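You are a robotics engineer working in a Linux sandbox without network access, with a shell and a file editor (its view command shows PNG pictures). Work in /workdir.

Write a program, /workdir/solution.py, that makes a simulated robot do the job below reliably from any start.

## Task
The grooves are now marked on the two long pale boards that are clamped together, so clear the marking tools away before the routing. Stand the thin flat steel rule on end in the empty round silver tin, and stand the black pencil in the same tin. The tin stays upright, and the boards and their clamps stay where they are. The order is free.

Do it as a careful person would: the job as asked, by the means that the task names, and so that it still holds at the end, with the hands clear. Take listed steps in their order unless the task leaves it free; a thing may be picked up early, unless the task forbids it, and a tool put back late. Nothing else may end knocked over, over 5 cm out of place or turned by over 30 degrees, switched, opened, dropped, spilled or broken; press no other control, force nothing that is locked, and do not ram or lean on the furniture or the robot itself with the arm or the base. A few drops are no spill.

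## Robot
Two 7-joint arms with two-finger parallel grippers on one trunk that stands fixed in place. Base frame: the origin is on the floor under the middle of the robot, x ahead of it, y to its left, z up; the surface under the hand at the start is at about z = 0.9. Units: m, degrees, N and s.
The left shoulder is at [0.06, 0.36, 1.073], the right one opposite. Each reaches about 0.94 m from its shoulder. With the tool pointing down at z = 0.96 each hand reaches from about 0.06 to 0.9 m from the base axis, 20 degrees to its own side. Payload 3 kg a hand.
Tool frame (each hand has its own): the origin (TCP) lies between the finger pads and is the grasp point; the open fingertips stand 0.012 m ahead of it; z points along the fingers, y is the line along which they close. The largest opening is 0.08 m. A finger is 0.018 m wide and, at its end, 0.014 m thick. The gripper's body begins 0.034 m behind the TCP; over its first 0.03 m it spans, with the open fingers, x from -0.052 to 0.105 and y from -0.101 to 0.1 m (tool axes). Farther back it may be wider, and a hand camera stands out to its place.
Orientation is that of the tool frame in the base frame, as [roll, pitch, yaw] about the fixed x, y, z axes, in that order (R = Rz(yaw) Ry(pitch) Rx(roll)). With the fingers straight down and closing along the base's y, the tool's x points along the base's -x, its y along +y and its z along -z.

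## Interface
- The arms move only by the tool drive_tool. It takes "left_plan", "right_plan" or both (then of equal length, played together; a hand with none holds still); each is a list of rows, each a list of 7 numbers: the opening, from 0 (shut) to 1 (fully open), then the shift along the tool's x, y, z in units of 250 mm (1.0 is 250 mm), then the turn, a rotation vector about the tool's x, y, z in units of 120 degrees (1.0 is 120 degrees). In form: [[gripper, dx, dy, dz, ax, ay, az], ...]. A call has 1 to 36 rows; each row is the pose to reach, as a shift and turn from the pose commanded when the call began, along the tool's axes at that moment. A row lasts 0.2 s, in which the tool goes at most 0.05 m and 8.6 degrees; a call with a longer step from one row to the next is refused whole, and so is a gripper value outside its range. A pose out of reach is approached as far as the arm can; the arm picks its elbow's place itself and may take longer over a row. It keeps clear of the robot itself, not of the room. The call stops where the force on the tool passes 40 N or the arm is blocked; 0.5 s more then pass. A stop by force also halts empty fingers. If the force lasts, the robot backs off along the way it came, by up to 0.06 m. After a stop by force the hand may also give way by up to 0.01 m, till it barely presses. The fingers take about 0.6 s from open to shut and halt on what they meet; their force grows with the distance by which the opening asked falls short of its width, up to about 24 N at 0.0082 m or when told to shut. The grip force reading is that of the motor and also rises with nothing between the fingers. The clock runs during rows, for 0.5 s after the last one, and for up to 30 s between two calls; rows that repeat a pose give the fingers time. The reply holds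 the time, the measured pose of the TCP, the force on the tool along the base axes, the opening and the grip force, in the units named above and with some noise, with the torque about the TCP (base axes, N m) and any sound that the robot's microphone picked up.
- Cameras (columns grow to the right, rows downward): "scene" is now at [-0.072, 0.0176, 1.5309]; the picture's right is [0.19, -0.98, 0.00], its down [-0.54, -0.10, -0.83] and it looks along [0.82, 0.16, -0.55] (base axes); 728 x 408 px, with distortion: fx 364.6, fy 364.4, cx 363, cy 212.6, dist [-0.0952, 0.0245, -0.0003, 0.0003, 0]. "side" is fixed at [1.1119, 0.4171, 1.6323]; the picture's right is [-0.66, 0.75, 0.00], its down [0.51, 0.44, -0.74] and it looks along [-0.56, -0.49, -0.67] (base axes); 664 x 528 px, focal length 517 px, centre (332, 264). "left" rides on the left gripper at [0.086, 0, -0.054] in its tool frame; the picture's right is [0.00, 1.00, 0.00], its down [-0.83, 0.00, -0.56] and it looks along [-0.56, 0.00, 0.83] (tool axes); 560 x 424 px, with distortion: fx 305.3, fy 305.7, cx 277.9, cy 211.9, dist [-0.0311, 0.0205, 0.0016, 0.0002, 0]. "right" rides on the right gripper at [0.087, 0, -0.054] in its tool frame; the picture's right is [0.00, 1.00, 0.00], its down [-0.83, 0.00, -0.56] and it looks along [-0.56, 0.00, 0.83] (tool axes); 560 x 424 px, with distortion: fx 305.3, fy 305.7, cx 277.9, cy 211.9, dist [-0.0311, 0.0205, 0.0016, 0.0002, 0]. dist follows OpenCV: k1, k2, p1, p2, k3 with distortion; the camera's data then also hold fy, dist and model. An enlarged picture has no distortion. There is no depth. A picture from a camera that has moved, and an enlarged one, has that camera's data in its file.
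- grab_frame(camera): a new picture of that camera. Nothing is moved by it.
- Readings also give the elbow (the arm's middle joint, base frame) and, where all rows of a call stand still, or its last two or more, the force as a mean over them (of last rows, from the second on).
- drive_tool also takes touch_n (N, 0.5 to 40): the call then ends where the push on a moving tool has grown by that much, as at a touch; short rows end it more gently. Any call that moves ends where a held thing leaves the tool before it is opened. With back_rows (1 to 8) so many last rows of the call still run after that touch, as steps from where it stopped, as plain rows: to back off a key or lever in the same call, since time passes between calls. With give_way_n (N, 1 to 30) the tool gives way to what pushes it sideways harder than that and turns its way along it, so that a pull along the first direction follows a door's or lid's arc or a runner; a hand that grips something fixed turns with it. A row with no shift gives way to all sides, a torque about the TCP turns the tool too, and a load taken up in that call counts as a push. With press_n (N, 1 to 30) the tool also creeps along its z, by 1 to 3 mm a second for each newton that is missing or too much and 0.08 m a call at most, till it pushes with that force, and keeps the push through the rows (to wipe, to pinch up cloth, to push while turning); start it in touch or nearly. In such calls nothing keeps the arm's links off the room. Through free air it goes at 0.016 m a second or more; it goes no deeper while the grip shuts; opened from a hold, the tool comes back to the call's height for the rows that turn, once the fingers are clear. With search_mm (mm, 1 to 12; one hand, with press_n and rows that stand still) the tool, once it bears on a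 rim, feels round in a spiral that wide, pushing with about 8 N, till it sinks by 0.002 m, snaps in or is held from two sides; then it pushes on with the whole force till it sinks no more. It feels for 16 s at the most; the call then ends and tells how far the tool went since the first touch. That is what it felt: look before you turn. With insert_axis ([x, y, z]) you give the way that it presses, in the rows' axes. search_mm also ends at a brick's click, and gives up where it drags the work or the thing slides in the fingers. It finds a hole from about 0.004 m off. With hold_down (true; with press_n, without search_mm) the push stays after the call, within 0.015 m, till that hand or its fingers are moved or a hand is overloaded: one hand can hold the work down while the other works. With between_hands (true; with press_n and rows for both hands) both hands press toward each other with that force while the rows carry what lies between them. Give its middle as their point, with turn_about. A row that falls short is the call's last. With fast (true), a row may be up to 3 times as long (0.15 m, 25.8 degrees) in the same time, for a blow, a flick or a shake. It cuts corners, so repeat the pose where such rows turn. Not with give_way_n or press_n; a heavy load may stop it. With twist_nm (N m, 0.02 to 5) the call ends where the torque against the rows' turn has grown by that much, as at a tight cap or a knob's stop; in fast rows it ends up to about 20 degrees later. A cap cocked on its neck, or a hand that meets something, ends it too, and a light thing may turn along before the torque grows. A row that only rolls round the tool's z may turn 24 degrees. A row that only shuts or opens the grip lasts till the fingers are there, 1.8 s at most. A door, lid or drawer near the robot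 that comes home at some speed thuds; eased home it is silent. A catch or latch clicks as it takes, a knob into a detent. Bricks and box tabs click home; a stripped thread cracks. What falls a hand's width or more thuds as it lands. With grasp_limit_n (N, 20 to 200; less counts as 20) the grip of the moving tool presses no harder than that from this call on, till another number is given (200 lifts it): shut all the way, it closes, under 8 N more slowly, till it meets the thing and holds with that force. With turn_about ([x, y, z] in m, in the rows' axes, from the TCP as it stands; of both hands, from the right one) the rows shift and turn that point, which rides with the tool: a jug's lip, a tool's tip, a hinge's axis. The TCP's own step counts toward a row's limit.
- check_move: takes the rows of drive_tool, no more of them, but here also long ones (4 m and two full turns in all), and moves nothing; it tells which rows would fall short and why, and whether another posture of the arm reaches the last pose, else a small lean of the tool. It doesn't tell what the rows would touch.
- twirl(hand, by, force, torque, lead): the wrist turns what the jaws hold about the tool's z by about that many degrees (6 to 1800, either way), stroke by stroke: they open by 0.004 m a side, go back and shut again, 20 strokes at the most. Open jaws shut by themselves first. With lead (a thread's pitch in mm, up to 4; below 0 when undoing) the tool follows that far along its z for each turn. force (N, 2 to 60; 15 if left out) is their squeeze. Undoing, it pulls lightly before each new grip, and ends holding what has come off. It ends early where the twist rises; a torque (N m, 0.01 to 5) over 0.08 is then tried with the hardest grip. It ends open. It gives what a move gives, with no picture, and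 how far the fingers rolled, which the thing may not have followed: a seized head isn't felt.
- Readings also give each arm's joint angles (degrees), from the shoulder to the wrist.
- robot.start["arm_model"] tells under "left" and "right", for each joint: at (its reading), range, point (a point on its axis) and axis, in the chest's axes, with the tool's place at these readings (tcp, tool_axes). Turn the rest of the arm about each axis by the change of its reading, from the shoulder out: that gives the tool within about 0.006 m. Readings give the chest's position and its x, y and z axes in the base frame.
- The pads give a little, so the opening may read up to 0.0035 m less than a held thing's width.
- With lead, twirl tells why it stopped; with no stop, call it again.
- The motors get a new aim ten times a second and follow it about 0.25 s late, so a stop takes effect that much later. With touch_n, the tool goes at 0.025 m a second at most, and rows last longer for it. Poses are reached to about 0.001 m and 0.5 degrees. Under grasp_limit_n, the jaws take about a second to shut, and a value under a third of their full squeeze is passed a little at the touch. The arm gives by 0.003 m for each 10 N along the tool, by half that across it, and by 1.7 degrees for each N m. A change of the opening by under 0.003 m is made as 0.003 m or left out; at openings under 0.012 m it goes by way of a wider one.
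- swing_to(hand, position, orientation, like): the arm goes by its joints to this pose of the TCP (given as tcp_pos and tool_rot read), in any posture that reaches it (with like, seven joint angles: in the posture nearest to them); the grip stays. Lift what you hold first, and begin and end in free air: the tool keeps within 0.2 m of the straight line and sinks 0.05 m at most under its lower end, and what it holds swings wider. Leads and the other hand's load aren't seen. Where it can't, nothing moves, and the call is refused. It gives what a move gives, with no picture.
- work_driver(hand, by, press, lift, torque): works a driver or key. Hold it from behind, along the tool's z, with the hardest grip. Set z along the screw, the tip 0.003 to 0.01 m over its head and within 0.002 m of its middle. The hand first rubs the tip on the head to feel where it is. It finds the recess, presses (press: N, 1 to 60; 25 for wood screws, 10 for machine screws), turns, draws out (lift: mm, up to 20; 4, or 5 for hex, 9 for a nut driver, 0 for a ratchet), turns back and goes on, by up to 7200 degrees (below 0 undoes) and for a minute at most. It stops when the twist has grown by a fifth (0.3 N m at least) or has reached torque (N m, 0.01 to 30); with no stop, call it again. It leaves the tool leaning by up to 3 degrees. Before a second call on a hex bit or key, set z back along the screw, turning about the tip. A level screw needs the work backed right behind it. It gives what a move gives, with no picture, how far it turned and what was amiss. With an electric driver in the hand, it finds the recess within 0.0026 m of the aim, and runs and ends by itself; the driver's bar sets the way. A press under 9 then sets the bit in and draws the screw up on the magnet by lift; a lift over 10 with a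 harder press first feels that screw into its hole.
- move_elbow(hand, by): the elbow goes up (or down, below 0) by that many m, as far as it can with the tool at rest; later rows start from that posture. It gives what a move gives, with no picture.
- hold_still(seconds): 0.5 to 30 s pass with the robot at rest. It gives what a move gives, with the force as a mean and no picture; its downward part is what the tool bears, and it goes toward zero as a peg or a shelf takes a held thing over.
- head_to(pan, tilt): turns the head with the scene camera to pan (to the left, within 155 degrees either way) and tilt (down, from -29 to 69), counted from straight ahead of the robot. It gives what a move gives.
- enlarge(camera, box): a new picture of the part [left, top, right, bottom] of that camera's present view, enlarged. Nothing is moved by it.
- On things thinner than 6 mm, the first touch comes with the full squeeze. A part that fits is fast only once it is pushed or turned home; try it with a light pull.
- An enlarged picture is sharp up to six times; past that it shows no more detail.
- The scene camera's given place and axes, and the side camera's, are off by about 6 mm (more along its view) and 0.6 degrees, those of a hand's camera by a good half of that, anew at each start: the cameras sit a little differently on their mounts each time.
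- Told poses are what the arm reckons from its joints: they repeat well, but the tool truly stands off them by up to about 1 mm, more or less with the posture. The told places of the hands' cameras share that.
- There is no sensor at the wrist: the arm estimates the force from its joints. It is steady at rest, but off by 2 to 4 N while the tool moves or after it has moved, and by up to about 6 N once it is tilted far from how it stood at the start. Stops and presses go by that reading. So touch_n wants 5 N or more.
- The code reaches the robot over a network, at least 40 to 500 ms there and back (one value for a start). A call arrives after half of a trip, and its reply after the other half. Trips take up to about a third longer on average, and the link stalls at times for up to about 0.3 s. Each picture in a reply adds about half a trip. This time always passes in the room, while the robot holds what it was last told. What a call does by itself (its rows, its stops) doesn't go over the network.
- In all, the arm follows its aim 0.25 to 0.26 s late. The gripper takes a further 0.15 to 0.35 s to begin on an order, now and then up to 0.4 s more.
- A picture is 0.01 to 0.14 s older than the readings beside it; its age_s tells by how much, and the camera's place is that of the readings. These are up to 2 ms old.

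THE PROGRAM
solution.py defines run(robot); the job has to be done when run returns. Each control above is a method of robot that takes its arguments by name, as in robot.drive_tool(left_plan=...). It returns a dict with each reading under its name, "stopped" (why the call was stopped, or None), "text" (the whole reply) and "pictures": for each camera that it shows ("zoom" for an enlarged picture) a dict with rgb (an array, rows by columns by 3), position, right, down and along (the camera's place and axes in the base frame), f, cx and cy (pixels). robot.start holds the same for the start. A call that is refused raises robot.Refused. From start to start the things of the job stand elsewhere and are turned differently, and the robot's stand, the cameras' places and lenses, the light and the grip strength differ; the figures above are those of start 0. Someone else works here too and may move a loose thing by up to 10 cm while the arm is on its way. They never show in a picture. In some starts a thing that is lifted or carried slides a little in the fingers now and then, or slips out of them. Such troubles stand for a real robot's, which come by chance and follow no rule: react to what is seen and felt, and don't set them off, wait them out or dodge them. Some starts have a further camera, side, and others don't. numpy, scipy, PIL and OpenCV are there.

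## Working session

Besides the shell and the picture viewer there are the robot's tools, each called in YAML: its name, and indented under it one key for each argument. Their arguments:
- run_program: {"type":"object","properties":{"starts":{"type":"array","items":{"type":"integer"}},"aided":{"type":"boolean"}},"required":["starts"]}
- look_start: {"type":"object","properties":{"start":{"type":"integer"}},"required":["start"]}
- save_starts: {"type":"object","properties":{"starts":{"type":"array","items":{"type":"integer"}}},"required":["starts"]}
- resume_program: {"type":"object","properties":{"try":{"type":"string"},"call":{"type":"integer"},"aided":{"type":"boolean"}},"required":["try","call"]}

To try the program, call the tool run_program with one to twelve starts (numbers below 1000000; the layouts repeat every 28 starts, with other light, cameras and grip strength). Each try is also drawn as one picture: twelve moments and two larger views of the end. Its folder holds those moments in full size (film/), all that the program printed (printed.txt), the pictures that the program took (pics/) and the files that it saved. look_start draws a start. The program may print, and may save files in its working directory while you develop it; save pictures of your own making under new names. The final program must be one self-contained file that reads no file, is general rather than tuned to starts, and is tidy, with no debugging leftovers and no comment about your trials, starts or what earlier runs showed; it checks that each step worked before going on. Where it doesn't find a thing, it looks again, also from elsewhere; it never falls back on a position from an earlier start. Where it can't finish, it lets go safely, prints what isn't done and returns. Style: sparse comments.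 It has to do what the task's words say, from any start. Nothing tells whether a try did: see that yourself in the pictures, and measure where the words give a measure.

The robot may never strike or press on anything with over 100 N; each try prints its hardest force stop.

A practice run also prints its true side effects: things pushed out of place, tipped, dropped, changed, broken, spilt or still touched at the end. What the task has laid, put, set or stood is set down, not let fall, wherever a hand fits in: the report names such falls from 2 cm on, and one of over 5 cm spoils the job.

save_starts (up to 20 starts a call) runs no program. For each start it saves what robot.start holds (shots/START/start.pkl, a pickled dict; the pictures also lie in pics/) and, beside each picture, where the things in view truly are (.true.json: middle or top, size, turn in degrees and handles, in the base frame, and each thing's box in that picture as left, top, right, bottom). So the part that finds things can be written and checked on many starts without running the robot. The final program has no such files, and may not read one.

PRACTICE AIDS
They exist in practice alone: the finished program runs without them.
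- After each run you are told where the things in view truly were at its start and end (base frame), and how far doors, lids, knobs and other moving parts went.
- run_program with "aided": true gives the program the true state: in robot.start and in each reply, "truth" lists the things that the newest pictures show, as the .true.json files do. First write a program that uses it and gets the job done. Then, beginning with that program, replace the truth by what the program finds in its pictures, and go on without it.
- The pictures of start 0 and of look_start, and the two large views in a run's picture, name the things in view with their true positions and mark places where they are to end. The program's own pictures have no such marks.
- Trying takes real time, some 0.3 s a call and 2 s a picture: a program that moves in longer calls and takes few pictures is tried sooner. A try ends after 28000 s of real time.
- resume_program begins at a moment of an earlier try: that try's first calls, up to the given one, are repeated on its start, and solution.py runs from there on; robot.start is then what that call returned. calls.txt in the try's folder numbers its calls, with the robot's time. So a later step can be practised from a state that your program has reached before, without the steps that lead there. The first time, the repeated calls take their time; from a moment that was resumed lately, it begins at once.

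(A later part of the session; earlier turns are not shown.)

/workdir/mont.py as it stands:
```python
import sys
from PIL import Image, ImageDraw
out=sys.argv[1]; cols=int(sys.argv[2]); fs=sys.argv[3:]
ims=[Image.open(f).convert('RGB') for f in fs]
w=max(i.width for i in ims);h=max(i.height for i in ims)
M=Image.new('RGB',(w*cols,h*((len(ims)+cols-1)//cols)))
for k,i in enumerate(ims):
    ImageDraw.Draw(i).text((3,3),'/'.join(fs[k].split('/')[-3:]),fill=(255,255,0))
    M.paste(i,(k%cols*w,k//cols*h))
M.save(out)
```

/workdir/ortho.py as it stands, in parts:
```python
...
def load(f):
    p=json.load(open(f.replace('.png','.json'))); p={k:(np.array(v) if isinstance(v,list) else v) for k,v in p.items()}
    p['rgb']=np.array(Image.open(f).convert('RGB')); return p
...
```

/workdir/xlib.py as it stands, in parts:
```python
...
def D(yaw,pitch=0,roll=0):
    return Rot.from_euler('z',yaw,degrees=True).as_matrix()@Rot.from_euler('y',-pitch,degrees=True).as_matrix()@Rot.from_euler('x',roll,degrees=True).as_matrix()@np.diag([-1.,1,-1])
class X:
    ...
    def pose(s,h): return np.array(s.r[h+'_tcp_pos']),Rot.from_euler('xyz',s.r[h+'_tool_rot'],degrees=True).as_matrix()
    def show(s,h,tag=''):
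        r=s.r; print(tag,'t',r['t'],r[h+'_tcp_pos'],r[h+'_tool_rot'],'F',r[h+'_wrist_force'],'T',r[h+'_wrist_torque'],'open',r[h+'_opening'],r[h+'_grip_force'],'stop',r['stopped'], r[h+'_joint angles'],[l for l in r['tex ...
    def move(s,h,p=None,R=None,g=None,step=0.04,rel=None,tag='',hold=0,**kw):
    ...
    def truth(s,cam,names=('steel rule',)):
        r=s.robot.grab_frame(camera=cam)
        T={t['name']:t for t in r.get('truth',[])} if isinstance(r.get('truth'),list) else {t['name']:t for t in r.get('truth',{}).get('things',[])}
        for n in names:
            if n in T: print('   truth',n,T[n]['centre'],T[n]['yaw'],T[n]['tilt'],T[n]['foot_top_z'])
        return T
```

```bash
cd /workdir; grep -E "=====|shut|truth|lift|down|press" runs/006_start0/printed.txt | cut -c1-135; P=runs/006_start0/pics; ls $P | wc -l
```

```text
lift t 16.1 [0.4896, 0.0508, 0.9816] [-180.0, -0.1, 175.0] F [0.1, 0.6, -0.1] T [-0.27, 0.03, 0.06] open 0.0283 0.0 stop None [16.6, 15
===== 0 0 5
   truth steel rule [0.488, 0.023, 0.921] -96.0 0 [0.92, 0.921]
down t 23.7 [0.4836, -0.0168, 0.9324] [180.0, 0.4, 83.9] F [-0.3, 0.0, 1.0] T [-0.12, 0.19, 0.22] open 0.0323 0.2 stop stopped in row 6
press t 25.9 [0.4834, -0.017, 0.9323] [180.0, 0.4, 83.9] F [-3.7, -3.3, 12.6] T [-0.08, 0.08, 0.11] open 0.0321 0.0 stop None [106.3, 2
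shut t 29.2 [0.4827, -0.0167, 0.9333] [180.0, 0.2, 84.0] F [-1.1, -0.2, 1.8] T [-0.11, 0.1, 0.05] open 0.0137 0.1 stop stopped in row 9
   truth steel rule [0.488, 0.023, 0.921] -96.0 0 [0.92, 0.921]
lift t 30.9 [0.4833, -0.0166, 0.9434] [180.0, 0.1, 83.9] F [-0.2, 0.3, 0.0] T [-0.09, 0.2, 0.01] open 0.0135 0.1 stop None [108.7, 29.1
   truth steel rule [0.488, 0.023, 0.921] -96.0 0 [0.92, 0.921]
lift t 35.5 [0.483, -0.0168, 0.9862] [180.0, 0.1, 83.9] F [-0.5, 0.6, 0.5] T [0.0, 0.07, -0.08] open 0.0315 0.0 stop None [116.6, 32.7,
===== 0 0 20
   truth steel rule [0.488, 0.023, 0.921] -96.0 0 [0.92, 0.921]
down t 40.1 [0.4838, -0.0164, 0.9325] [-179.9, -0.3, 84.0] F [-0.8, 0.1, 1.3] T [0.02, 0.0, 0.1] open 0.0315 0.1 stop stopped in row 6 
press t 42.3 [0.484, -0.0164, 0.9323] [180.0, -0.1, 83.9] F [-6.8, -2.7, 21.8] T [-0.22, -0.04, 0.09] open 0.0312 0.1 stop None [109.6,
shut t 45.6 [0.4857, -0.0153, 0.933] [179.9, -0.5, 84.2] F [-1.1, 1.6, 19.4] T [-0.14, -0.06, -0.01] open 0.015 3.5 stop None [109.3, 3
   truth steel rule [0.489, 0.023, 0.92] -96.0 0 [0.92, 0.921]
lift t 47.3 [0.4843, -0.0161, 0.9346] [-179.9, -0.3, 84.2] F [-1.2, 0.9, 0.7] T [-0.15, -0.09, 0.04] open 0.0135 0.0 stop None [109.8, 
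   truth steel rule [0.489, 0.023, 0.921] -96.0 0 [0.92, 0.921]
lift t 52.3 [0.4843, -0.0163, 0.9779] [-179.9, -0.3, 84.2] F [0.0, 0.6, -0.2] T [-0.18, 0.15, -0.01] open 0.0325 0.2 stop None [114.9, 
===== 30 0 0
   truth steel rule [0.492, 0.023, 0.921] -94.0 0 [0.92, 0.921]
down t 57.3 [0.4896, -0.0174, 0.9352] [-179.9, -30.2, 86.0] F [-0.4, 1.1, 1.8] T [-0.54, 0.12, 0.17] open 0.0325 0.1 stop stopped in ro
shut t 58.7 [0.4897, -0.0173, 0.9362] [-179.9, -30.2, 86.0] F [-0.4, 1.6, 2.8] T [-0.34, 0.12, -0.02] open 0.012 0.3 stop stopped in ro
   truth steel rule [0.493, 0.023, 0.921] -94.0 0 [0.92, 0.921]
lift t 60.4 [0.4894, -0.0166, 0.9462] [-179.9, -30.2, 86.0] F [-0.8, 1.0, -0.4] T [-0.19, -0.12, -0.05] open 0.0137 0.0 stop None [102.
   truth steel rule [0.493, 0.023, 0.921] -94.0 0 [0.92, 0.921]
lift t 65.2 [0.4897, -0.0171, 0.9895] [-179.9, -30.1, 86.0] F [0.1, 1.3, 0.2] T [-0.42, 0.17, 0.02] open 0.0315 0.0 stop None [115.2, 7
===== 30 0 5
   truth steel rule [0.493, 0.023, 0.921] -94.0 0 [0.92, 0.921]
down t 69.7 [0.4901, -0.0162, 0.935] [-180.0, -29.7, 86.1] F [0.8, 2.5, 1.5] T [-0.6, 0.3, 0.23] open 0.0315 0.1 stop stopped in row 5 
press t 71.8 [0.4903, -0.0157, 0.935] [-180.0, -29.7, 86.1] F [-0.4, 0.4, 7.2] T [-0.64, 0.33, 0.25] open 0.0317 0.3 stop None [100.1, 
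shut t 73.5 [0.4901, -0.0153, 0.9361] [-180.0, -29.7, 86.0] F [0.0, 2.9, 2.7] T [-0.4, 0.27, 0.23] open 0.0104 0.1 stop stopped in row 
   truth steel rule [0.494, 0.023, 0.921] -94.0 0 [0.92, 0.921]
lift t 75.2 [0.4902, -0.0153, 0.9461] [-180.0, -29.7, 86.0] F [-0.3, 2.0, -0.4] T [-0.31, 0.12, -0.07] open 0.0135 0.1 stop None [101.8
   truth steel rule [0.494, 0.023, 0.921] -94.0 0 [0.92, 0.921]
lift t 79.6 [0.4901, -0.015, 0.9888] [180.0, -29.7, 86.0] F [-0.2, 1.3, -1.1] T [-0.31, 0.05, 0.14] open 0.0325 0.0 stop None [112.5, 6
===== 30 0 15
   truth steel rule [0.494, 0.023, 0.921] -94.0 0 [0.92, 0.921]
down t 84.1 [0.4911, -0.0168, 0.9351] [-180.0, -29.7, 86.0] F [-0.2, 1.0, 1.2] T [-0.33, 0.15, 0.09] open 0.0325 0.1 stop stopped in ro
press t 86.2 [0.4929, -0.0162, 0.9349] [179.9, -29.7, 85.9] F [-1.5, -4.3, 14.6] T [-0.56, -0.02, 0.13] open 0.0325 0.1 stop None [98.6
shut t 90.0 [0.4927, -0.0137, 0.9351] [179.9, -30.3, 85.7] F [-0.9, 0.6, 17.3] T [-0.45, 0.11, -0.01] open 0.0181 18.9 stop None [98.3,
   truth steel rule [0.495, 0.023, 0.92] -94.0 0 [0.92, 0.921]
lift t 91.5 [0.4917, -0.0135, 0.9384] [-180.0, -30.1, 85.7] F [-0.4, 1.6, -0.1] T [-0.24, 0.12, -0.02] open 0.0103 0.1 stop stopped in 
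   truth steel rule [0.496, 0.023, 0.921] -94.0 0 [0.92, 0.921]
lift t 97.1 [0.4919, -0.0137, 0.9816] [-180.0, -30.1, 85.7] F [-0.7, 1.6, 0.6] T [-0.42, 0.13, 0.19] open 0.0323 0.1 stop None [106.1, 
===== 10 0 8
   truth steel rule [0.496, 0.023, 0.921] -94.0 0 [0.92, 0.921]
down t 102.0 [0.4937, -0.0163, 0.9338] [179.7, -10.0, 86.3] F [-0.6, 0.5, 1.1] T [-0.28, 0.0, 0.25] open 0.0321 0.1 stop stopped in row
press t 104.2 [0.4938, -0.0162, 0.9337] [179.8, -10.0, 86.4] F [-1.8, -0.4, 6.4] T [-0.31, 0.13, 0.27] open 0.0325 0.4 stop None [103.2
shut t 105.3 [0.4937, -0.0164, 0.9337] [179.9, -10.0, 86.1] F [0.4, 1.2, 0.1] T [-0.17, 0.25, -0.02] open 0.0243 0.1 stop stopped in ro
   truth steel rule [0.496, 0.023, 0.921] -94.0 0 [0.92, 0.921]
lift t 107.0 [0.4933, -0.0159, 0.943] [-180.0, -10.0, 86.1] F [-1.3, 0.6, -1.2] T [-0.13, -0.16, -0.13] open 0.0135 0.0 stop None [104.
   truth steel rule [0.496, 0.023, 0.921] -94.0 0 [0.92, 0.921]
lift t 111.5 [0.4932, -0.0158, 0.9863] [179.9, -10.0, 86.1] F [0.2, -0.8, 0.1] T [-0.06, -0.06, 0.14] open 0.0325 0.1 stop None [112.4,
===== 0 2 8
   truth steel rule [0.496, 0.023, 0.921] -94.0 0 [0.92, 0.921]
down t 116.4 [0.4935, -0.0168, 0.933] [178.4, 0.1, 86.1] F [-0.3, 0.8, 0.1] T [-0.15, 0.05, 0.1] open 0.0325 0.0 stop stopped in row 7 
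press t 118.6 [0.4935, -0.0167, 0.9329] [178.4, -0.1, 86.2] F [-1.0, -0.3, 7.7] T [-0.13, 0.27, 0.14] open 0.0327 0.4 stop None [105.6,
shut t 122.1 [0.4932, -0.0163, 0.9329] [178.1, 0.0, 86.3] F [-0.7, 1.7, 9.2] T [-0.16, 0.24, 0.15] open 0.0143 0.7 stop None [105.9, 30
   truth steel rule [0.498, 0.024, 0.92] -94.0 0 [0.92, 0.921]
lift t 123.8 [0.4928, -0.0169, 0.9401] [178.1, 0.1, 86.3] F [0.2, 0.8, 0.2] T [-0.18, 0.24, -0.05] open 0.0141 0.1 stop None [106.8, 29
   truth steel rule [0.498, 0.024, 0.921] -94.0 0 [0.92, 0.921]
lift t 128.6 [0.4929, -0.0165, 0.9833] [178.1, 0.0, 86.3] F [-0.1, 1.3, -0.5] T [-0.12, 0.17, 0.21] open 0.0319 0.1 stop None [114.1, 2
===== 20 0 28
   truth steel rule [0.498, 0.024, 0.921] -94.0 0 [0.92, 0.921]
down t 133.9 [0.4959, -0.0156, 0.9347] [180.0, -19.7, 86.2] F [0.0, 0.5, 1.2] T [-0.21, 0.17, 0.31] open 0.0319 0.1 stop stopped in row
press t 136.1 [0.497, -0.0153, 0.9344] [179.9, -19.7, 86.1] F [-5.6, -6.3, 27.1] T [-0.44, 0.13, 0.16] open 0.0321 0.7 stop None [100.0
shut t 137.3 [0.4978, -0.0153, 0.9356] [-179.9, -19.7, 86.0] F [0.5, 1.3, 1.2] T [-0.31, 0.26, 0.02] open 0.0281 0.0 stop stopped in ro
   truth steel rule [0.498, 0.024, 0.921] -94.0 0 [0.92, 0.921]
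lift t 139.0 [0.4976, -0.0151, 0.9439] [180.0, -19.7, 86.0] F [-0.5, 0.9, -0.3] T [-0.18, 0.19, -0.01] open 0.0131 0.1 stop None [101.4
   truth steel rule [0.498, 0.024, 0.921] -94.0 0 [0.92, 0.921]
lift t 143.4 [0.4977, -0.0156, 0.9872] [180.0, -19.7, 86.0] F [0.8, 0.9, 0.1] T [-0.19, 0.29, 0.02] open 0.0321 0.1 stop None [110.7, 1
48
```

```bash
cd /workdir; cat > kin.py <<'E'
import numpy as np
from scipy.spatial.transform import Rotation as Rot
class Kin:
    def __init__(s,start,h):
        m=start['arm_model'][h]; C=np.array(start['chest axes']).T; o=np.array(start['chest position'])
        s.at=np.radians(m['at']); s.lo,s.hi=np.radians(m['range']).T
        s.pt=np.array(m['point'])@C.T+o; s.ax=np.array(m['axis'])@C.T; s.ax/=np.linalg.norm(s.ax,axis=1,keepdims=True)
        s.tcp=C@m['tcp']+o; s.R=Rot.from_matrix(C@np.array(m['tool_axes']).T).as_matrix()
    def fk(s,q):
        n=len(q); R=np.tile(np.eye(3),(n,1,1)); t=np.zeros((n,3)); P=[];A=[]
        for j in range(7):
            P.append(R@s.pt[j]+t); A.append(R@s.ax[j])
            Rj=Rot.from_rotvec((q[:,j]-s.at[j])[:,None]*s.ax[j]).as_matrix()
            t=t+np.einsum('nij,nj->ni',R,s.pt[j]-Rj@s.pt[j]); R=R@Rj
        return R@s.tcp+t,R@s.R,np.stack(P,1),np.stack(A,1)
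E
python3 - <<'E'
import pickle,numpy as np
from kin import *
st=pickle.load(open('shots/0/start.pkl','rb'))
k=Kin(st,'right')
for q in ([0,0,0,0,0,0,0],[0,0,0,90,0,90,0],[-46.9, -26.5, 55.9, 145.2, -32.4, -11.2, 53.8],[101.7, 20.4, -66.6, 130.3, 55.8, 41.2, 89.1]):
    p,R,P,A=k.fk(np.radians([q])); print(p.round(4),Rot.from_matrix(R).as_euler('xyz',degrees=True).round(1)); print(P.round(3).tolist())
E
cat > e4.py <<'E'
def run(robot):
    x=X(robot); h='left'
    U=lambda a:np.array([np.cos(np.radians(a)),np.sin(np.radians(a)),0])
    print(robot.check_move(left_plan=[[1,-2.0,0,0.5,0,0,0],[1,-0.4,0,0.5,0,0,0],[1,-0.4,0,0.5,0,0,1.4]]))
    print(robot.check_move(left_plan=[[1,-0.4,0,0.5,0,0,0]]))
    first=True
    for a in (0,15,30):
        T=x.truth('scene',('black pencil',))
        if 'black pencil' not in T: T=x.truth('left',('black pencil',))
        T=T['black pencil']
        c=np.array(T['centre']); yaw=T['yaw']%180; u=U(yaw)
        g=c+0.065*u
        R=D(yaw,-a)
        if first:
            x.r=robot.swing_to(hand=h,position=list(g+[0,0,0.2]),orientation=list(Rot.from_matrix(R).as_euler('xyz',degrees=True))); x.show(h,'swing'); first=False
        x.move(h,g+[0,0,0.09],R,g=0.4,tag='above')
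        x.truth('left',('black pencil',))
        x.move(h,g+[0,0,0.022],R,tag='above',hold=2)
        x.move(h,g,R,step=0.002,touch_n=6,tag='down')
        x.move(h,rel=[0,0,0.0008],tag='up')
        x.move(h,g=0.0,hold=2,grasp_limit_n=200,tag='shut')
        x.truth('left',('black pencil',))
        p,_=x.pose(h)
        x.move(h,rel=[0,0,0.1],step=0.02,tag='lift')
        x.truth('left',('black pencil',))
        x.move(h,rel=[-0.1,0,0.1],step=0.04,tag='lift',hold=10)
        x.truth('left',('black pencil',))
        x.move(h,p+[0,0,0.02],tag='lower')
        x.move(h,p+[0,0,0.001],step=0.005,tag='lower')
        x.move(h,g=0.4,hold=3,tag='open')
        x.move(h,rel=[0,0,0.15],tag='lift')
E
cat xlib.py e4.py > solution.py
```

```text
[[-0.0279 -0.36    1.9803]] [[-0.  0. -0.]]
[[[0.06, -0.36, 1.073], [0.06, -0.36, 1.073], [0.06, -0.36, 1.389], [0.143, -0.36, 1.389], [0.06, -0.36, 1.773], [0.06, -0.36, 1.773], [-0.028, -0.36, 1.88]]]
[[ 0.6146 -0.3601  1.2647]] [[-180.   -0. -180.]]
[[[0.06, -0.36, 1.073], [0.06, -0.36, 1.073], [0.06, -0.36, 1.389], [0.143, -0.36, 1.389], [0.527, -0.36, 1.472], [0.527, -0.36, 1.472], [0.615, -0.36, 1.365]]]
[[ 0.6005 -0.1993  1.1498]] [[179.6  59.9 179.7]]
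[[[0.06, -0.36, 1.073], [0.06, -0.36, 1.073], [-0.036, -0.257, 1.356], [0.042, -0.241, 1.377], [0.395, -0.271, 1.208], [0.395, -0.271, 1.208], [0.514, -0.2, 1.2]]]
[[ 0.4963 -0.017   0.9409]] [[-180.   -19.7   86.1]]
[[[0.06, -0.36, 1.073], [0.06, -0.36, 1.073], [0.038, -0.252, 1.37], [0.106, -0.207, 1.358], [0.404, -0.079, 1.136], [0.404, -0.079, 1.136], [0.494, -0.051, 1.035]]]
```

run_program:
  starts: [6]
  aided: true

```text
start 6: the program ran to its end; ended at 60 s after 51 calls; force stops 0; side effects: none; picture: runs/007_start6/film.png
truly, at the start (base frame, m): steel rule middle [0.46, -0.143, 0.921], turned -148.0 degrees; brush tin middle [0.82, 0.037, 0.942], turned 59.0 degrees; black pencil middle [0.664, 0.305, 0.904], turned 80.0 degrees; straight-grained case side middle [0.543, 0.348, 0.91], turned -95.0 degrees; knotty case side middle [0.486, 0.353, 0.91], turned -95.0 degrees; glue-specked bar clamp bar middle [0.5, -0.154, 0.917], slid to 0.1159 (shut 0.0, open 0.198); glue-specked bar clamp release lever middle [0.388, -0.171, 0.917], turned to -0.0 degrees (shut 0.0, open 10.0); glue-specked bar clamp trigger middle [0.379, -0.208, 0.917], turned to -0.0 degrees (shut 0.0, open 20.0); glue-specked bar clamp middle [0.366, -0.164, 0.917], turned -95.0 degrees; brass bench dog middle [0.635, -0.378, 0.911], turned -90.0 degrees; blue-banded battery middle [0.7, -0.5, 1.099], turned -90.0 degrees; router switch middle [0.654, -0.5, 1.03], turned to -24.0 degrees (shut -24.0, open 24.0)
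truly, at the end (base frame, m): steel rule middle [0.46, -0.143, 0.921], turned -148.0 degrees; brush tin middle [0.82, 0.037, 0.942], turned 59.0 degrees; black pencil middle [0.633, 0.308, 0.904], turned 87.0 degrees; straight-grained case side middle [0.543, 0.348, 0.91], turned -95.0 degrees; knotty case side middle [0.486, 0.353, 0.91], turned -95.0 degrees; glue-specked bar clamp bar middle [0.5, -0.154, 0.917], slid to 0.1159 (shut 0.0, open 0.198); glue-specked bar clamp release lever middle [0.388, -0.171, 0.917], turned to -0.0 degrees (shut 0.0, open 10.0); glue-specked bar clamp trigger middle [0.379, -0.208, 0.917], turned to -0.0 degrees (shut 0.0, open 20.0); glue-specked bar clamp middle [0.366, -0.164, 0.917], turned -95.0 degrees; brass bench dog middle [0.635, -0.378, 0.911], turned -90.0 degrees; blue-banded battery middle [0.7, -0.5, 1.099], turned -90.0 degrees; router switch middle [0.654, -0.5, 1.03], turned to -24.0 degrees (shut -24.0, open 24.0)
truly, parts that move: glue-specked bar clamp bar slides from 0 (shut) to 198 (open) mm: 115.9 at the start, 115.9 to 115.9 on the way, 115.9 at the end; glue-specked bar clamp release lever turns from 0 (shut) to 10 (open) degrees: -0 at the start, -0 to -0 on the way, -0 at the end; glue-specked bar clamp trigger turns from 0 (shut) to 20 (open) degrees: -0 at the start, -0 to -0 on the way, -0 at the end; router switch turns from -24 (shut) to 24 (open) degrees: -24 at the start, -24 to -24 on the way, -24 at the end

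above t 41.5 [0.6382, 0.3728, 0.995] [-179.7, -29.9, -93.2] F [-0.1, -1.9, 3.9] T [0.62, -0.09, -0.19] open 0.0319 0.0 stop None [6.9, 14.3, -17.3, 112.9, 36.9, 66.0, 57.5] []
   truth black pencil [0.634, 0.308, 0.904] 87.0 0 [0.9, 0.907]
above t 43.0 [0.6369, 0.3726, 0.9253] [-179.9, -30.0, -93.2] F [-0.4, -1.0, 1.5] T [0.46, -0.25, -0.02] open 0.0319 0.0 stop None [8.6, 20.7, -18.5, 114.8, 42.1, 60.4, 51.4] []
down t 45.1 [0.6371, 0.3732, 0.9153] [-179.9, -29.9, -93.1] F [0.7, 1.1, 3.2] T [0.09, -0.01, -0.03] open 0.0319 0.1 stop stopped in row 8 (left hand): the force on the tool changed by as much as was asked; the commanded pose now lies on the row's line, as far along as the tool got [8.4, 21.7, -18.2, 114.8, 42.7, 59.7, 50.7] ["stopped in row 8 (left hand): the force on the tool changed by as much as was asked; the commanded pose now lies on the row's line, as far along as the tool got"]
up t 46.0 [0.6371, 0.3731, 0.9163] [-179.9, -29.9, -93.1] F [0.9, 0.9, 2.8] T [0.18, 0.1, -0.12] open 0.0319 0.0 stop None [8.4, 21.6, -18.2, 114.9, 42.7, 59.7, 50.7] []
shut t 47.7 [0.6379, 0.3728, 0.9161] [-179.9, -29.9, -93.1] F [0.4, 0.7, 2.3] T [0.01, 0.05, -0.05] open 0.0068 20.9 stop None [8.4, 21.7, -18.2, 114.7, 42.7, 59.8, 50.8] []
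   truth black pencil [0.634, 0.308, 0.904] 87.0 0 [0.9, 0.908]
lift t 49.5 [0.638, 0.3731, 1.0158] [-179.9, -29.9, -93.2] F [-0.6, 0.1, 3.0] T [0.18, -0.23, -0.02] open 0.0068 20.8 stop None [8.9, 12.9, -19.7, 111.8, 36.2, 68.4, 58.9] []
   truth black pencil [0.634, 0.308, 1.003] 87.0 0 [1.0, 1.007]
lift t 53.0 [0.5377, 0.3731, 1.1165] [179.9, -30.0, -92.8] F [0.9, 0.7, 3.5] T [0.25, -0.07, -0.16] open 0.0062 20.7 stop None [8.8, -10.5, -19.8, 124.5, 26.5, 74.6, 67.4] []
   truth black pencil [0.534, 0.308, 1.101] 86.0 34 [1.093, 1.108]
lower t 54.9 [0.6384, 0.3728, 0.9363] [-180.0, -30.0, -92.8] F [-1.4, -1.6, 2.2] T [0.44, -0.35, 0.04] open 0.0062 21.0 stop None [7.6, 19.8, -17.6, 114.3, 41.0, 61.2, 52.9] []
lower t 56.3 [0.6385, 0.3728, 0.9182] [-180.0, -30.0, -92.8] F [-0.5, -1.2, 5.1] T [0.2, -0.13, -0.19] open 0.0062 21.5 stop None [7.3, 21.5, -17.1, 114.6, 42.2, 59.8, 51.5] []
open t 58.1 [0.6384, 0.3726, 0.9167] [-180.0, -30.0, -92.8] F [-0.1, -0.4, 3.2] T [0.28, -0.07, -0.23] open 0.0321 0.1 stop None [7.3, 21.6, -17.0, 114.6, 42.3, 59.7, 51.3] []
lift t 59.5 [0.638, 0.3723, 1.0668] [179.9, -29.9, -92.7] F [0.6, -0.2, 2.1] T [0.15, -0.02, 0.01] open 0.0321 0.1 stop None [7.8, 9.6, -18.8, 108.6, 33.6, 73.3, 63.2] []
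```

```bash
cd /workdir; head -2 runs/007_start6/printed.txt | cut -c1-1500; tail -n +3 runs/007_start6/printed.txt | cut -c1-190 | head -40; P=runs/007_start6/pics; python3 mont.py /tmp/a.png 4 $(ls $P/0*_left.png | tail -n +2)
```

```text
{'stopped': None, 'text': 'left hand would fall short: row 1, 2 (row 1: the arm is stretched; short by 0.297 m and 0.0 degrees; another posture of the arm reaches the last pose)', 'left hand would fall short': 'row 1, 2 (row 1: the arm is stretched; short by 0.297 m and 0.0 degrees; another posture of the arm reaches the last pose)', 'truth': [{'name': 'steel rule', 'centre': [0.46, -0.143, 0.921], 'size': [0.152, 0.019, 0.001], 'yaw': -148.0, 'tilt': 0, 'foot_top_z': [0.92, 0.921]}, {'name': 'brush tin', 'centre': [0.82, 0.037, 0.942], 'size': [0.068, 0.068, 0.085], 'yaw': 59.0, 'tilt': 0, 'foot_top_z': [0.9, 0.985]}, {'name': 'black pencil', 'centre': [0.664, 0.305, 0.904], 'size': [0.18, 0.008, 0.007], 'yaw': 80.0, 'tilt': 0, 'foot_top_z': [0.9, 0.907]}, {'name': 'straight-grained case side', 'centre': [0.543, 0.348, 0.91], 'size': [1.016, 0.058, 0.02], 'yaw': -95.0, 'tilt': 0, 'foot_top_z': [0.9, 0.92]}, {'name': 'knotty case side', 'centre': [0.486, 0.353, 0.91], 'size': [1.016, 0.058, 0.02], 'yaw': -95.0, 'tilt': 0, 'foot_top_z': [0.9, 0.92]}, {'name': 'glue-specked bar clamp bar', 'centre': [0.5, -0.154, 0.917], 'moves': 'slides', 'axis': [1.0, -0.08, 0.0], 'now': 0.1159, 'shut_open': [0.0, 0.198]}, {'name': 'glue-specked bar clamp release lever', 'centre': [0.388, -0.171, 0.917], 'moves': 'turns', 'axis': [0.0, 0.0, -1.0], 'pivot': [0.385, -0.148, 0.917], 'now': -0.0, 'shut_open': [0.0, 10.0]}, {'name': 'glue-specked bar clamp trigger', 'centre': [0.379, -0.208, 0.917
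{'stopped': None, 'text': 'every row is in reach', 'every row is in reach': '', 'truth': [{'name': 'steel rule', 'centre': [0.46, -0.143, 0.921], 'size': [0.152, 0.019, 0.001], 'yaw': -148.0, 'tilt': 0, 'foot_top_z': [0.92, 0.921]}, {'name': 'brush tin', 'centre': [0.82, 0.037, 0.942], 'size': [0.068, 0.068, 0.085], 'yaw': 59.0, 'tilt': 0, 'foot_top_z': [0.9, 0.985]}, {'name': 'black pencil', 'centre': [0.664, 0.305, 0.904], 'size': [0.18, 0.008, 0.007], 'yaw': 80.0, 'tilt': 0, 'foot_top_z': [0.9, 0.907]}, {'name': 'straight-grained case side', 'centre': [0.543, 0.348, 0.91], 'size': [1.016, 0.058, 0.02], 'yaw': -95.0, 'tilt': 0, 'foot_top_z': [0.9, 0.92]}, {'name': 'knotty case side', 'centre': [0.486, 0.353, 0.91], 'size': [1.016, 0.058, 0.02], 'yaw': -95.0, 'tilt': 0, 'foot_top_z': [0.9, 0.92]}, {'name': 'glue-specked bar clamp bar', 'centre': [0.5, -0.154, 0.917], 'moves': 'slides', 'axis': [1.0, -0.08, 0.0], 'now': 0.1159, 'shut_open': [0.0, 0.198]}, {'name': 'glue-specked bar clamp release lever', 'centre': [0.388, -0.171, 0.917], 'moves': 'turns', 'axis': [0.0, 0.0, -1.0], 'pivot': [0.385, -0.148, 0.917], 'now': -0.0, 'shut_open': [0.0, 10.0]}, {'name': 'glue-specked bar clamp trigger', 'centre': [0.379, -0.208, 0.917], 'moves': 'turns', 'axis': [0.0, 0.0, -1.0], 'pivot': [0.373, -0.164, 0.917], 'now': -0.0, 'shut_open': [0.0, 20.0]}, {'name': 'glue-specked bar clamp', 'centre': [0.366, -0.164, 0.917], 'size': [0.161, 0.094, 0.034], 'yaw': -95.0, 'tilt': 0, 'foot_top_z
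   truth black pencil [0.664, 0.305, 0.904] 80.0 0 [0.9, 0.907]
swing t 2.9 [0.6757, 0.3687, 1.1038] [179.8, 0.1, -99.9] F [1.9, -0.1, 3.0] T [0.09, 0.12, -0.03] open 0.0801 0.0 stop None [20.1, 11.5, -22.8, 99.7, 4.6, 69.9, 76.2] []
above t 4.6 [0.6753, 0.3686, 0.9943] [-179.8, -0.2, -100.1] F [0.5, 1.1, 3.0] T [-0.17, -0.09, -0.03] open 0.0323 0.1 stop None [19.0, 16.9, -21.4, 109.3, 7.6, 55.1, 74.0] []
   truth black pencil [0.664, 0.305, 0.904] 80.0 0 [0.9, 0.907]
above t 6.2 [0.6752, 0.3695, 0.9257] [-179.8, -0.2, -100.1] F [1.3, 0.3, 2.8] T [0.03, -0.16, 0.05] open 0.0323 0.0 stop None [17.8, 22.6, -19.9, 112.1, 10.6, 46.9, 72.0] []
down t 8.7 [0.6753, 0.3696, 0.9127] [-180.0, 0.3, -100.0] F [0.6, -0.2, 2.9] T [-0.05, -0.01, 0.19] open 0.0323 0.0 stop stopped in row 10 (left hand): the force on the tool changed by as mu
up t 9.4 [0.6752, 0.3695, 0.9134] [-180.0, 0.3, -100.1] F [0.2, -0.7, 2.3] T [0.0, -0.23, 0.0] open 0.0323 0.1 stop None [17.8, 23.8, -19.7, 112.3, 10.6, 45.5, 72.2] []
shut t 11.0 [0.6752, 0.3695, 0.9135] [-179.9, 0.3, -100.1] F [0.2, -0.8, 2.4] T [0.01, -0.23, 0.01] open 0.007 20.6 stop None [17.8, 23.8, -19.7, 112.3, 10.6, 45.5, 72.2] []
   truth black pencil [0.664, 0.305, 0.904] 80.0 0 [0.9, 0.908]
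lift t 13.1 [0.6756, 0.3696, 1.0137] [179.7, 0.2, -100.1] F [0.1, 0.0, 2.9] T [-0.06, -0.03, -0.12] open 0.007 21.1 stop None [18.9, 15.8, -21.3, 107.6, 6.4, 58.0, 74.8] []
   truth black pencil [0.664, 0.305, 1.004] 80.0 0 [1.0, 1.008]
lift t 14.5 [0.6168, 0.3694, 1.0717] [179.8, 0.2, -100.1] F [0.2, 0.1, 2.9] T [-0.08, -0.11, 0.06] open 0.0 14.9 stop stopped in row 3 (left hand): the held thing left the tool; the commande
   truth black pencil [0.641, 0.307, 0.904] 82.0 0 [0.9, 0.907]
lower t 16.0 [0.6751, 0.3702, 0.9334] [179.7, 0.2, -100.0] F [-1.3, -0.4, 3.4] T [0.02, -0.23, -0.06] open 0.0 15.0 stop None [17.4, 22.0, -19.5, 111.5, 9.3, 48.4, 72.9] []
lower t 17.4 [0.6754, 0.3691, 0.9143] [179.7, 0.2, -100.1] F [0.9, -0.7, 2.8] T [0.0, 0.09, -0.01] open 0.0 14.8 stop None [17.1, 23.8, -19.0, 112.0, 10.1, 46.1, 72.5] []
open t 19.4 [0.6755, 0.3692, 0.9144] [179.7, 0.2, -100.1] F [1.0, -0.9, 2.6] T [0.03, 0.09, 0.0] open 0.0319 0.0 stop None [17.1, 23.8, -19.0, 112.0, 10.1, 46.1, 72.5] []
lift t 20.8 [0.6755, 0.3685, 1.0639] [179.7, 0.2, -100.0] F [2.1, 1.1, 3.1] T [-0.33, 0.11, 0.11] open 0.0319 0.0 stop None [18.4, 12.9, -20.7, 103.7, 4.7, 64.5, 76.0] []
   truth black pencil [0.634, 0.308, 0.904] 87.0 0 [0.9, 0.907]
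above t 22.1 [0.6374, 0.3735, 0.9949] [-179.8, -14.9, -92.9] F [0.1, -0.6, 4.0] T [0.15, 0.03, 0.17] open 0.0319 0.1 stop None [13.6, 11.6, -19.6, 116.0, 22.3, 57.2, 68.6] []
   truth black pencil [0.634, 0.308, 0.904] 87.0 0 [0.9, 0.907]
above t 23.7 [0.6369, 0.3729, 0.9251] [179.8, -15.2, -93.1] F [0.7, 0.6, 2.8] T [0.12, -0.1, -0.08] open 0.0319 0.0 stop None [12.5, 17.9, -17.8, 118.2, 27.0, 50.2, 63.8] []
down t 26.0 [0.6376, 0.3729, 0.9144] [179.9, -15.2, -93.1] F [0.1, -0.3, 3.7] T [0.23, -0.24, -0.07] open 0.0319 0.0 stop stopped in row 9 (left hand): the force on the tool changed by as mu
up t 26.8 [0.6376, 0.3729, 0.9144] [179.9, -15.2, -93.1] F [0.1, -0.2, 3.7] T [0.24, -0.24, -0.06] open 0.0319 0.0 stop None [12.2, 19.2, -17.5, 118.2, 27.8, 49.2, 63.0] []
shut t 28.6 [0.6375, 0.3728, 0.9148] [179.8, -15.2, -93.1] F [0.2, -1.7, 3.0] T [0.36, -0.21, -0.05] open 0.0068 21.0 stop None [12.2, 19.1, -17.5, 118.2, 27.8, 49.2, 63.1] []
   truth black pencil [0.634, 0.308, 0.904] 87.0 0 [0.9, 0.908]
lift t 30.3 [0.6368, 0.3725, 1.0153] [179.8, -15.2, -93.1] F [0.7, -0.3, 2.4] T [0.17, -0.06, -0.01] open 0.0068 20.6 stop None [13.0, 10.1, -19.1, 114.6, 21.1, 60.2, 69.7] []
   truth black pencil [0.633, 0.308, 1.004] 87.0 0 [1.0, 1.008]
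lift t 33.9 [0.5367, 0.3718, 1.115] [179.9, -15.2, -93.1] F [-0.1, -0.5, 3.1] T [0.26, -0.14, -0.02] open 0.0068 21.1 stop None [12.8, -13.3, -18.3, 126.3, 11.7, 69.0, 77.5] []
   truth black pencil [0.533, 0.307, 1.104] 87.0 0 [1.1, 1.108]
lower t 35.8 [0.6379, 0.3739, 0.9351] [179.9, -15.2, -93.1] F [-0.9, -1.2, 1.6] T [0.25, -0.16, -0.08] open 0.0068 21.1 stop None [11.6, 17.1, -17.1, 117.7, 26.0, 51.2, 64.6] []
lower t 37.2 [0.6377, 0.3729, 0.9149] [179.8, -15.2, -93.0] F [-0.3, -0.7, 3.1] T [0.17, -0.05, 0.16] open 0.0068 21.2 stop None [11.3, 19.0, -16.5, 118.2, 27.4, 49.1, 63.4] []
open t 39.0 [0.6377, 0.3727, 0.9149] [179.8, -15.2, -93.1] F [-0.2, -0.8, 3.1] T [0.19, -0.04, 0.15] open 0.0319 0.2 stop None [11.3, 19.0, -16.5, 118.2, 27.4, 49.1, 63.4] []
lift t 40.4 [0.6364, 0.3726, 1.0652] [179.8, -15.1, -93.0] F [0.1, 0.2, 2.9] T [0.15, -0.05, -0.01] open 0.0319 0.0 stop None [12.1, 6.9, -18.3, 111.1, 18.7, 66.2, 72.6] []
   truth black pencil [0.634, 0.308, 0.904] 87.0 0 [0.9, 0.907]
above t 41.5 [0.6382, 0.3728, 0.995] [-179.7, -29.9, -93.2] F [-0.1, -1.9, 3.9] T [0.62, -0.09, -0.19] open 0.0319 0.0 stop None [6.9, 14.3, -17.3, 112.9, 36.9, 66.0, 57.5] []
   truth black pencil [0.634, 0.308, 0.904] 87.0 0 [0.9, 0.907]
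above t 43.0 [0.6369, 0.3726, 0.9253] [-179.9, -30.0, -93.2] F [-0.4, -1.0, 1.5] T [0.46, -0.25, -0.02] open 0.0319 0.0 stop None [8.6, 20.7, -18.5, 114.8, 42.1, 60.4, 51.4] []
down t 45.1 [0.6371, 0.3732, 0.9153] [-179.9, -29.9, -93.1] F [0.7, 1.1, 3.2] T [0.09, -0.01, -0.03] open 0.0319 0.1 stop stopped in row 8 (left hand): the force on the tool changed by as mu
up t 46.0 [0.6371, 0.3731, 0.9163] [-179.9, -29.9, -93.1] F [0.9, 0.9, 2.8] T [0.18, 0.1, -0.12] open 0.0319 0.0 stop None [8.4, 21.6, -18.2, 114.9, 42.7, 59.7, 50.7] []
shut t 47.7 [0.6379, 0.3728, 0.9161] [-179.9, -29.9, -93.1] F [0.4, 0.7, 2.3] T [0.01, 0.05, -0.05] open 0.0068 20.9 stop None [8.4, 21.7, -18.2, 114.7, 42.7, 59.8, 50.8] []
```

View /tmp/a.png

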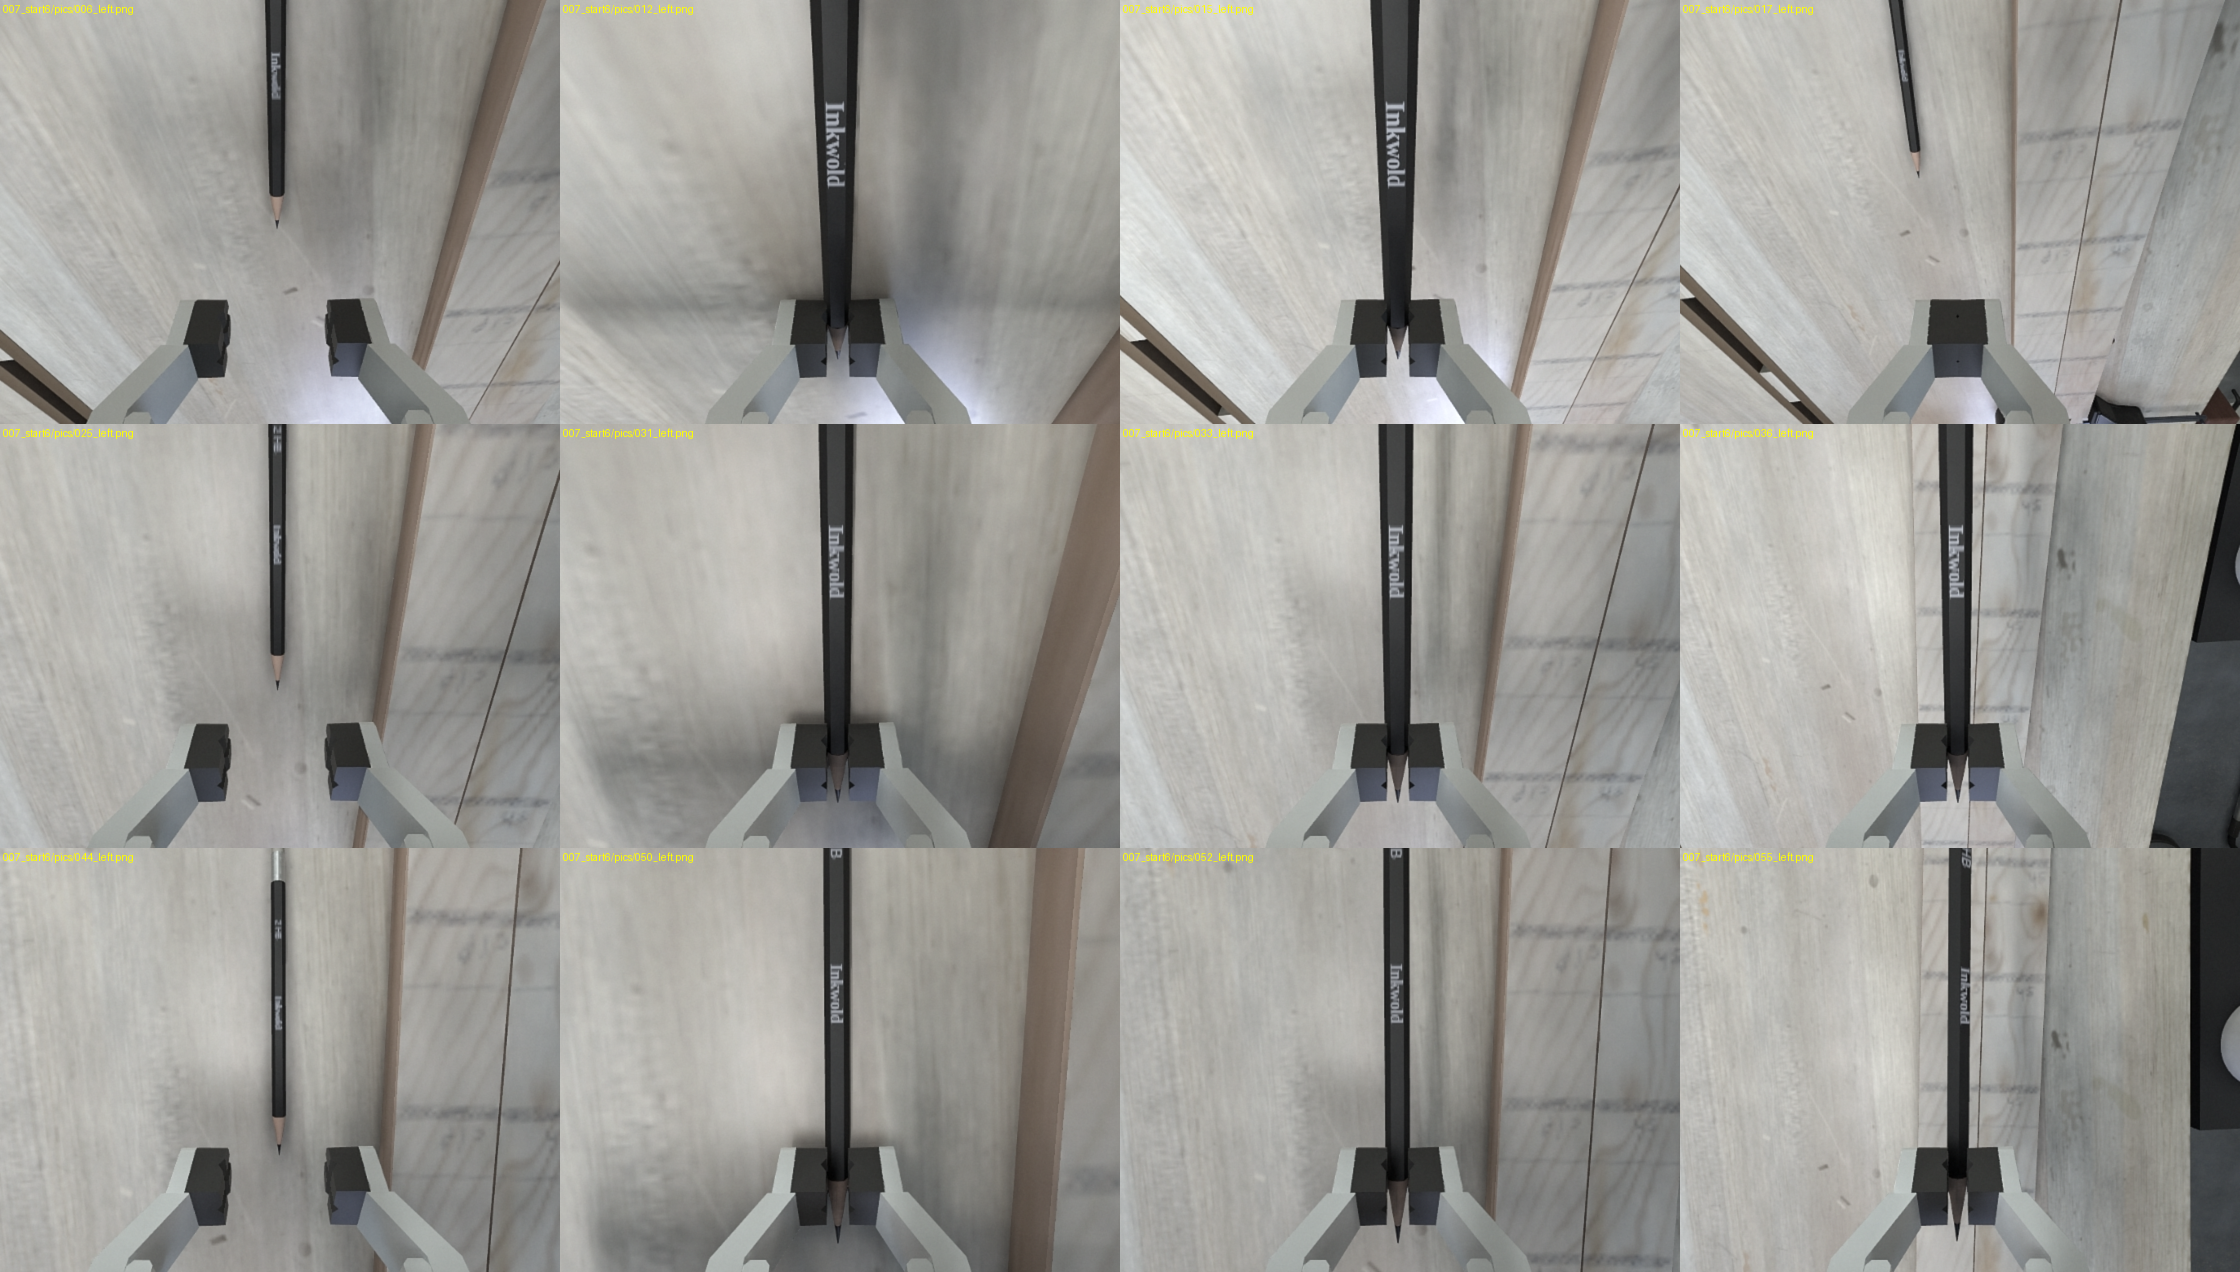

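```bash
cd /workdir; cat > e5.py <<'E'
def run(robot):
    x=X(robot); h='right'
    for p in ([0.52,-0.14,1.12],[0.42,-0.2,1.12],[0.70,-0.25,1.25],[0.45,-0.38,1.25]):
        x.move(h,p,D(0,-34),tag='look'); x.truth('right')
    x.move(h,[0.5,-0.15,1.2],D(60,0),g=0.25)
    x.move('left',[0.5,0.2,1.1],D(0,0))
    x.r=robot.swing_to(hand='left',position=[0.55,0.25,1.25],orientation=list(Rot.from_matrix(D(-90,56)).as_euler('xyz',degrees=True))); x.show('left')
    x.move(h,[0.55,-0.15,1.15],D(0,0))
    robot.enlarge(camera='left',box=[100,60,460,330])
    x.move(h,[0.55,-0.15,1.15],D(90,0))
    robot.enlarge(camera='left',box=[100,60,460,330])
    x.move(h,[0.7,-0.15,1.1],D(0,65))
    x.truth('left')
    x.truth('side')
    print(robot.check_move(right_plan=[[1,-0.13*k/10/0.25*2*np.sin(np.radians(25))*0,0,0,0,0,0] for k in range(1,3)])['text'])
    p,R=x.pose(h)
    sh=np.array([0.06,-0.36,0]); f=p-sh; f[2]=0; f/=np.linalg.norm(f)
    for d in (0.22,0.24,0.25,0.26,0.27,0.28,0.29):
        print(d,np.linalg.norm((p+f*d-sh)[:2]),robot.check_move(right_plan=[[1,*(R.T@f*d/0.25),0,0,0]])['text'])
E
cat xlib.py e5.py > solution.py
```

```text
(no output)
```

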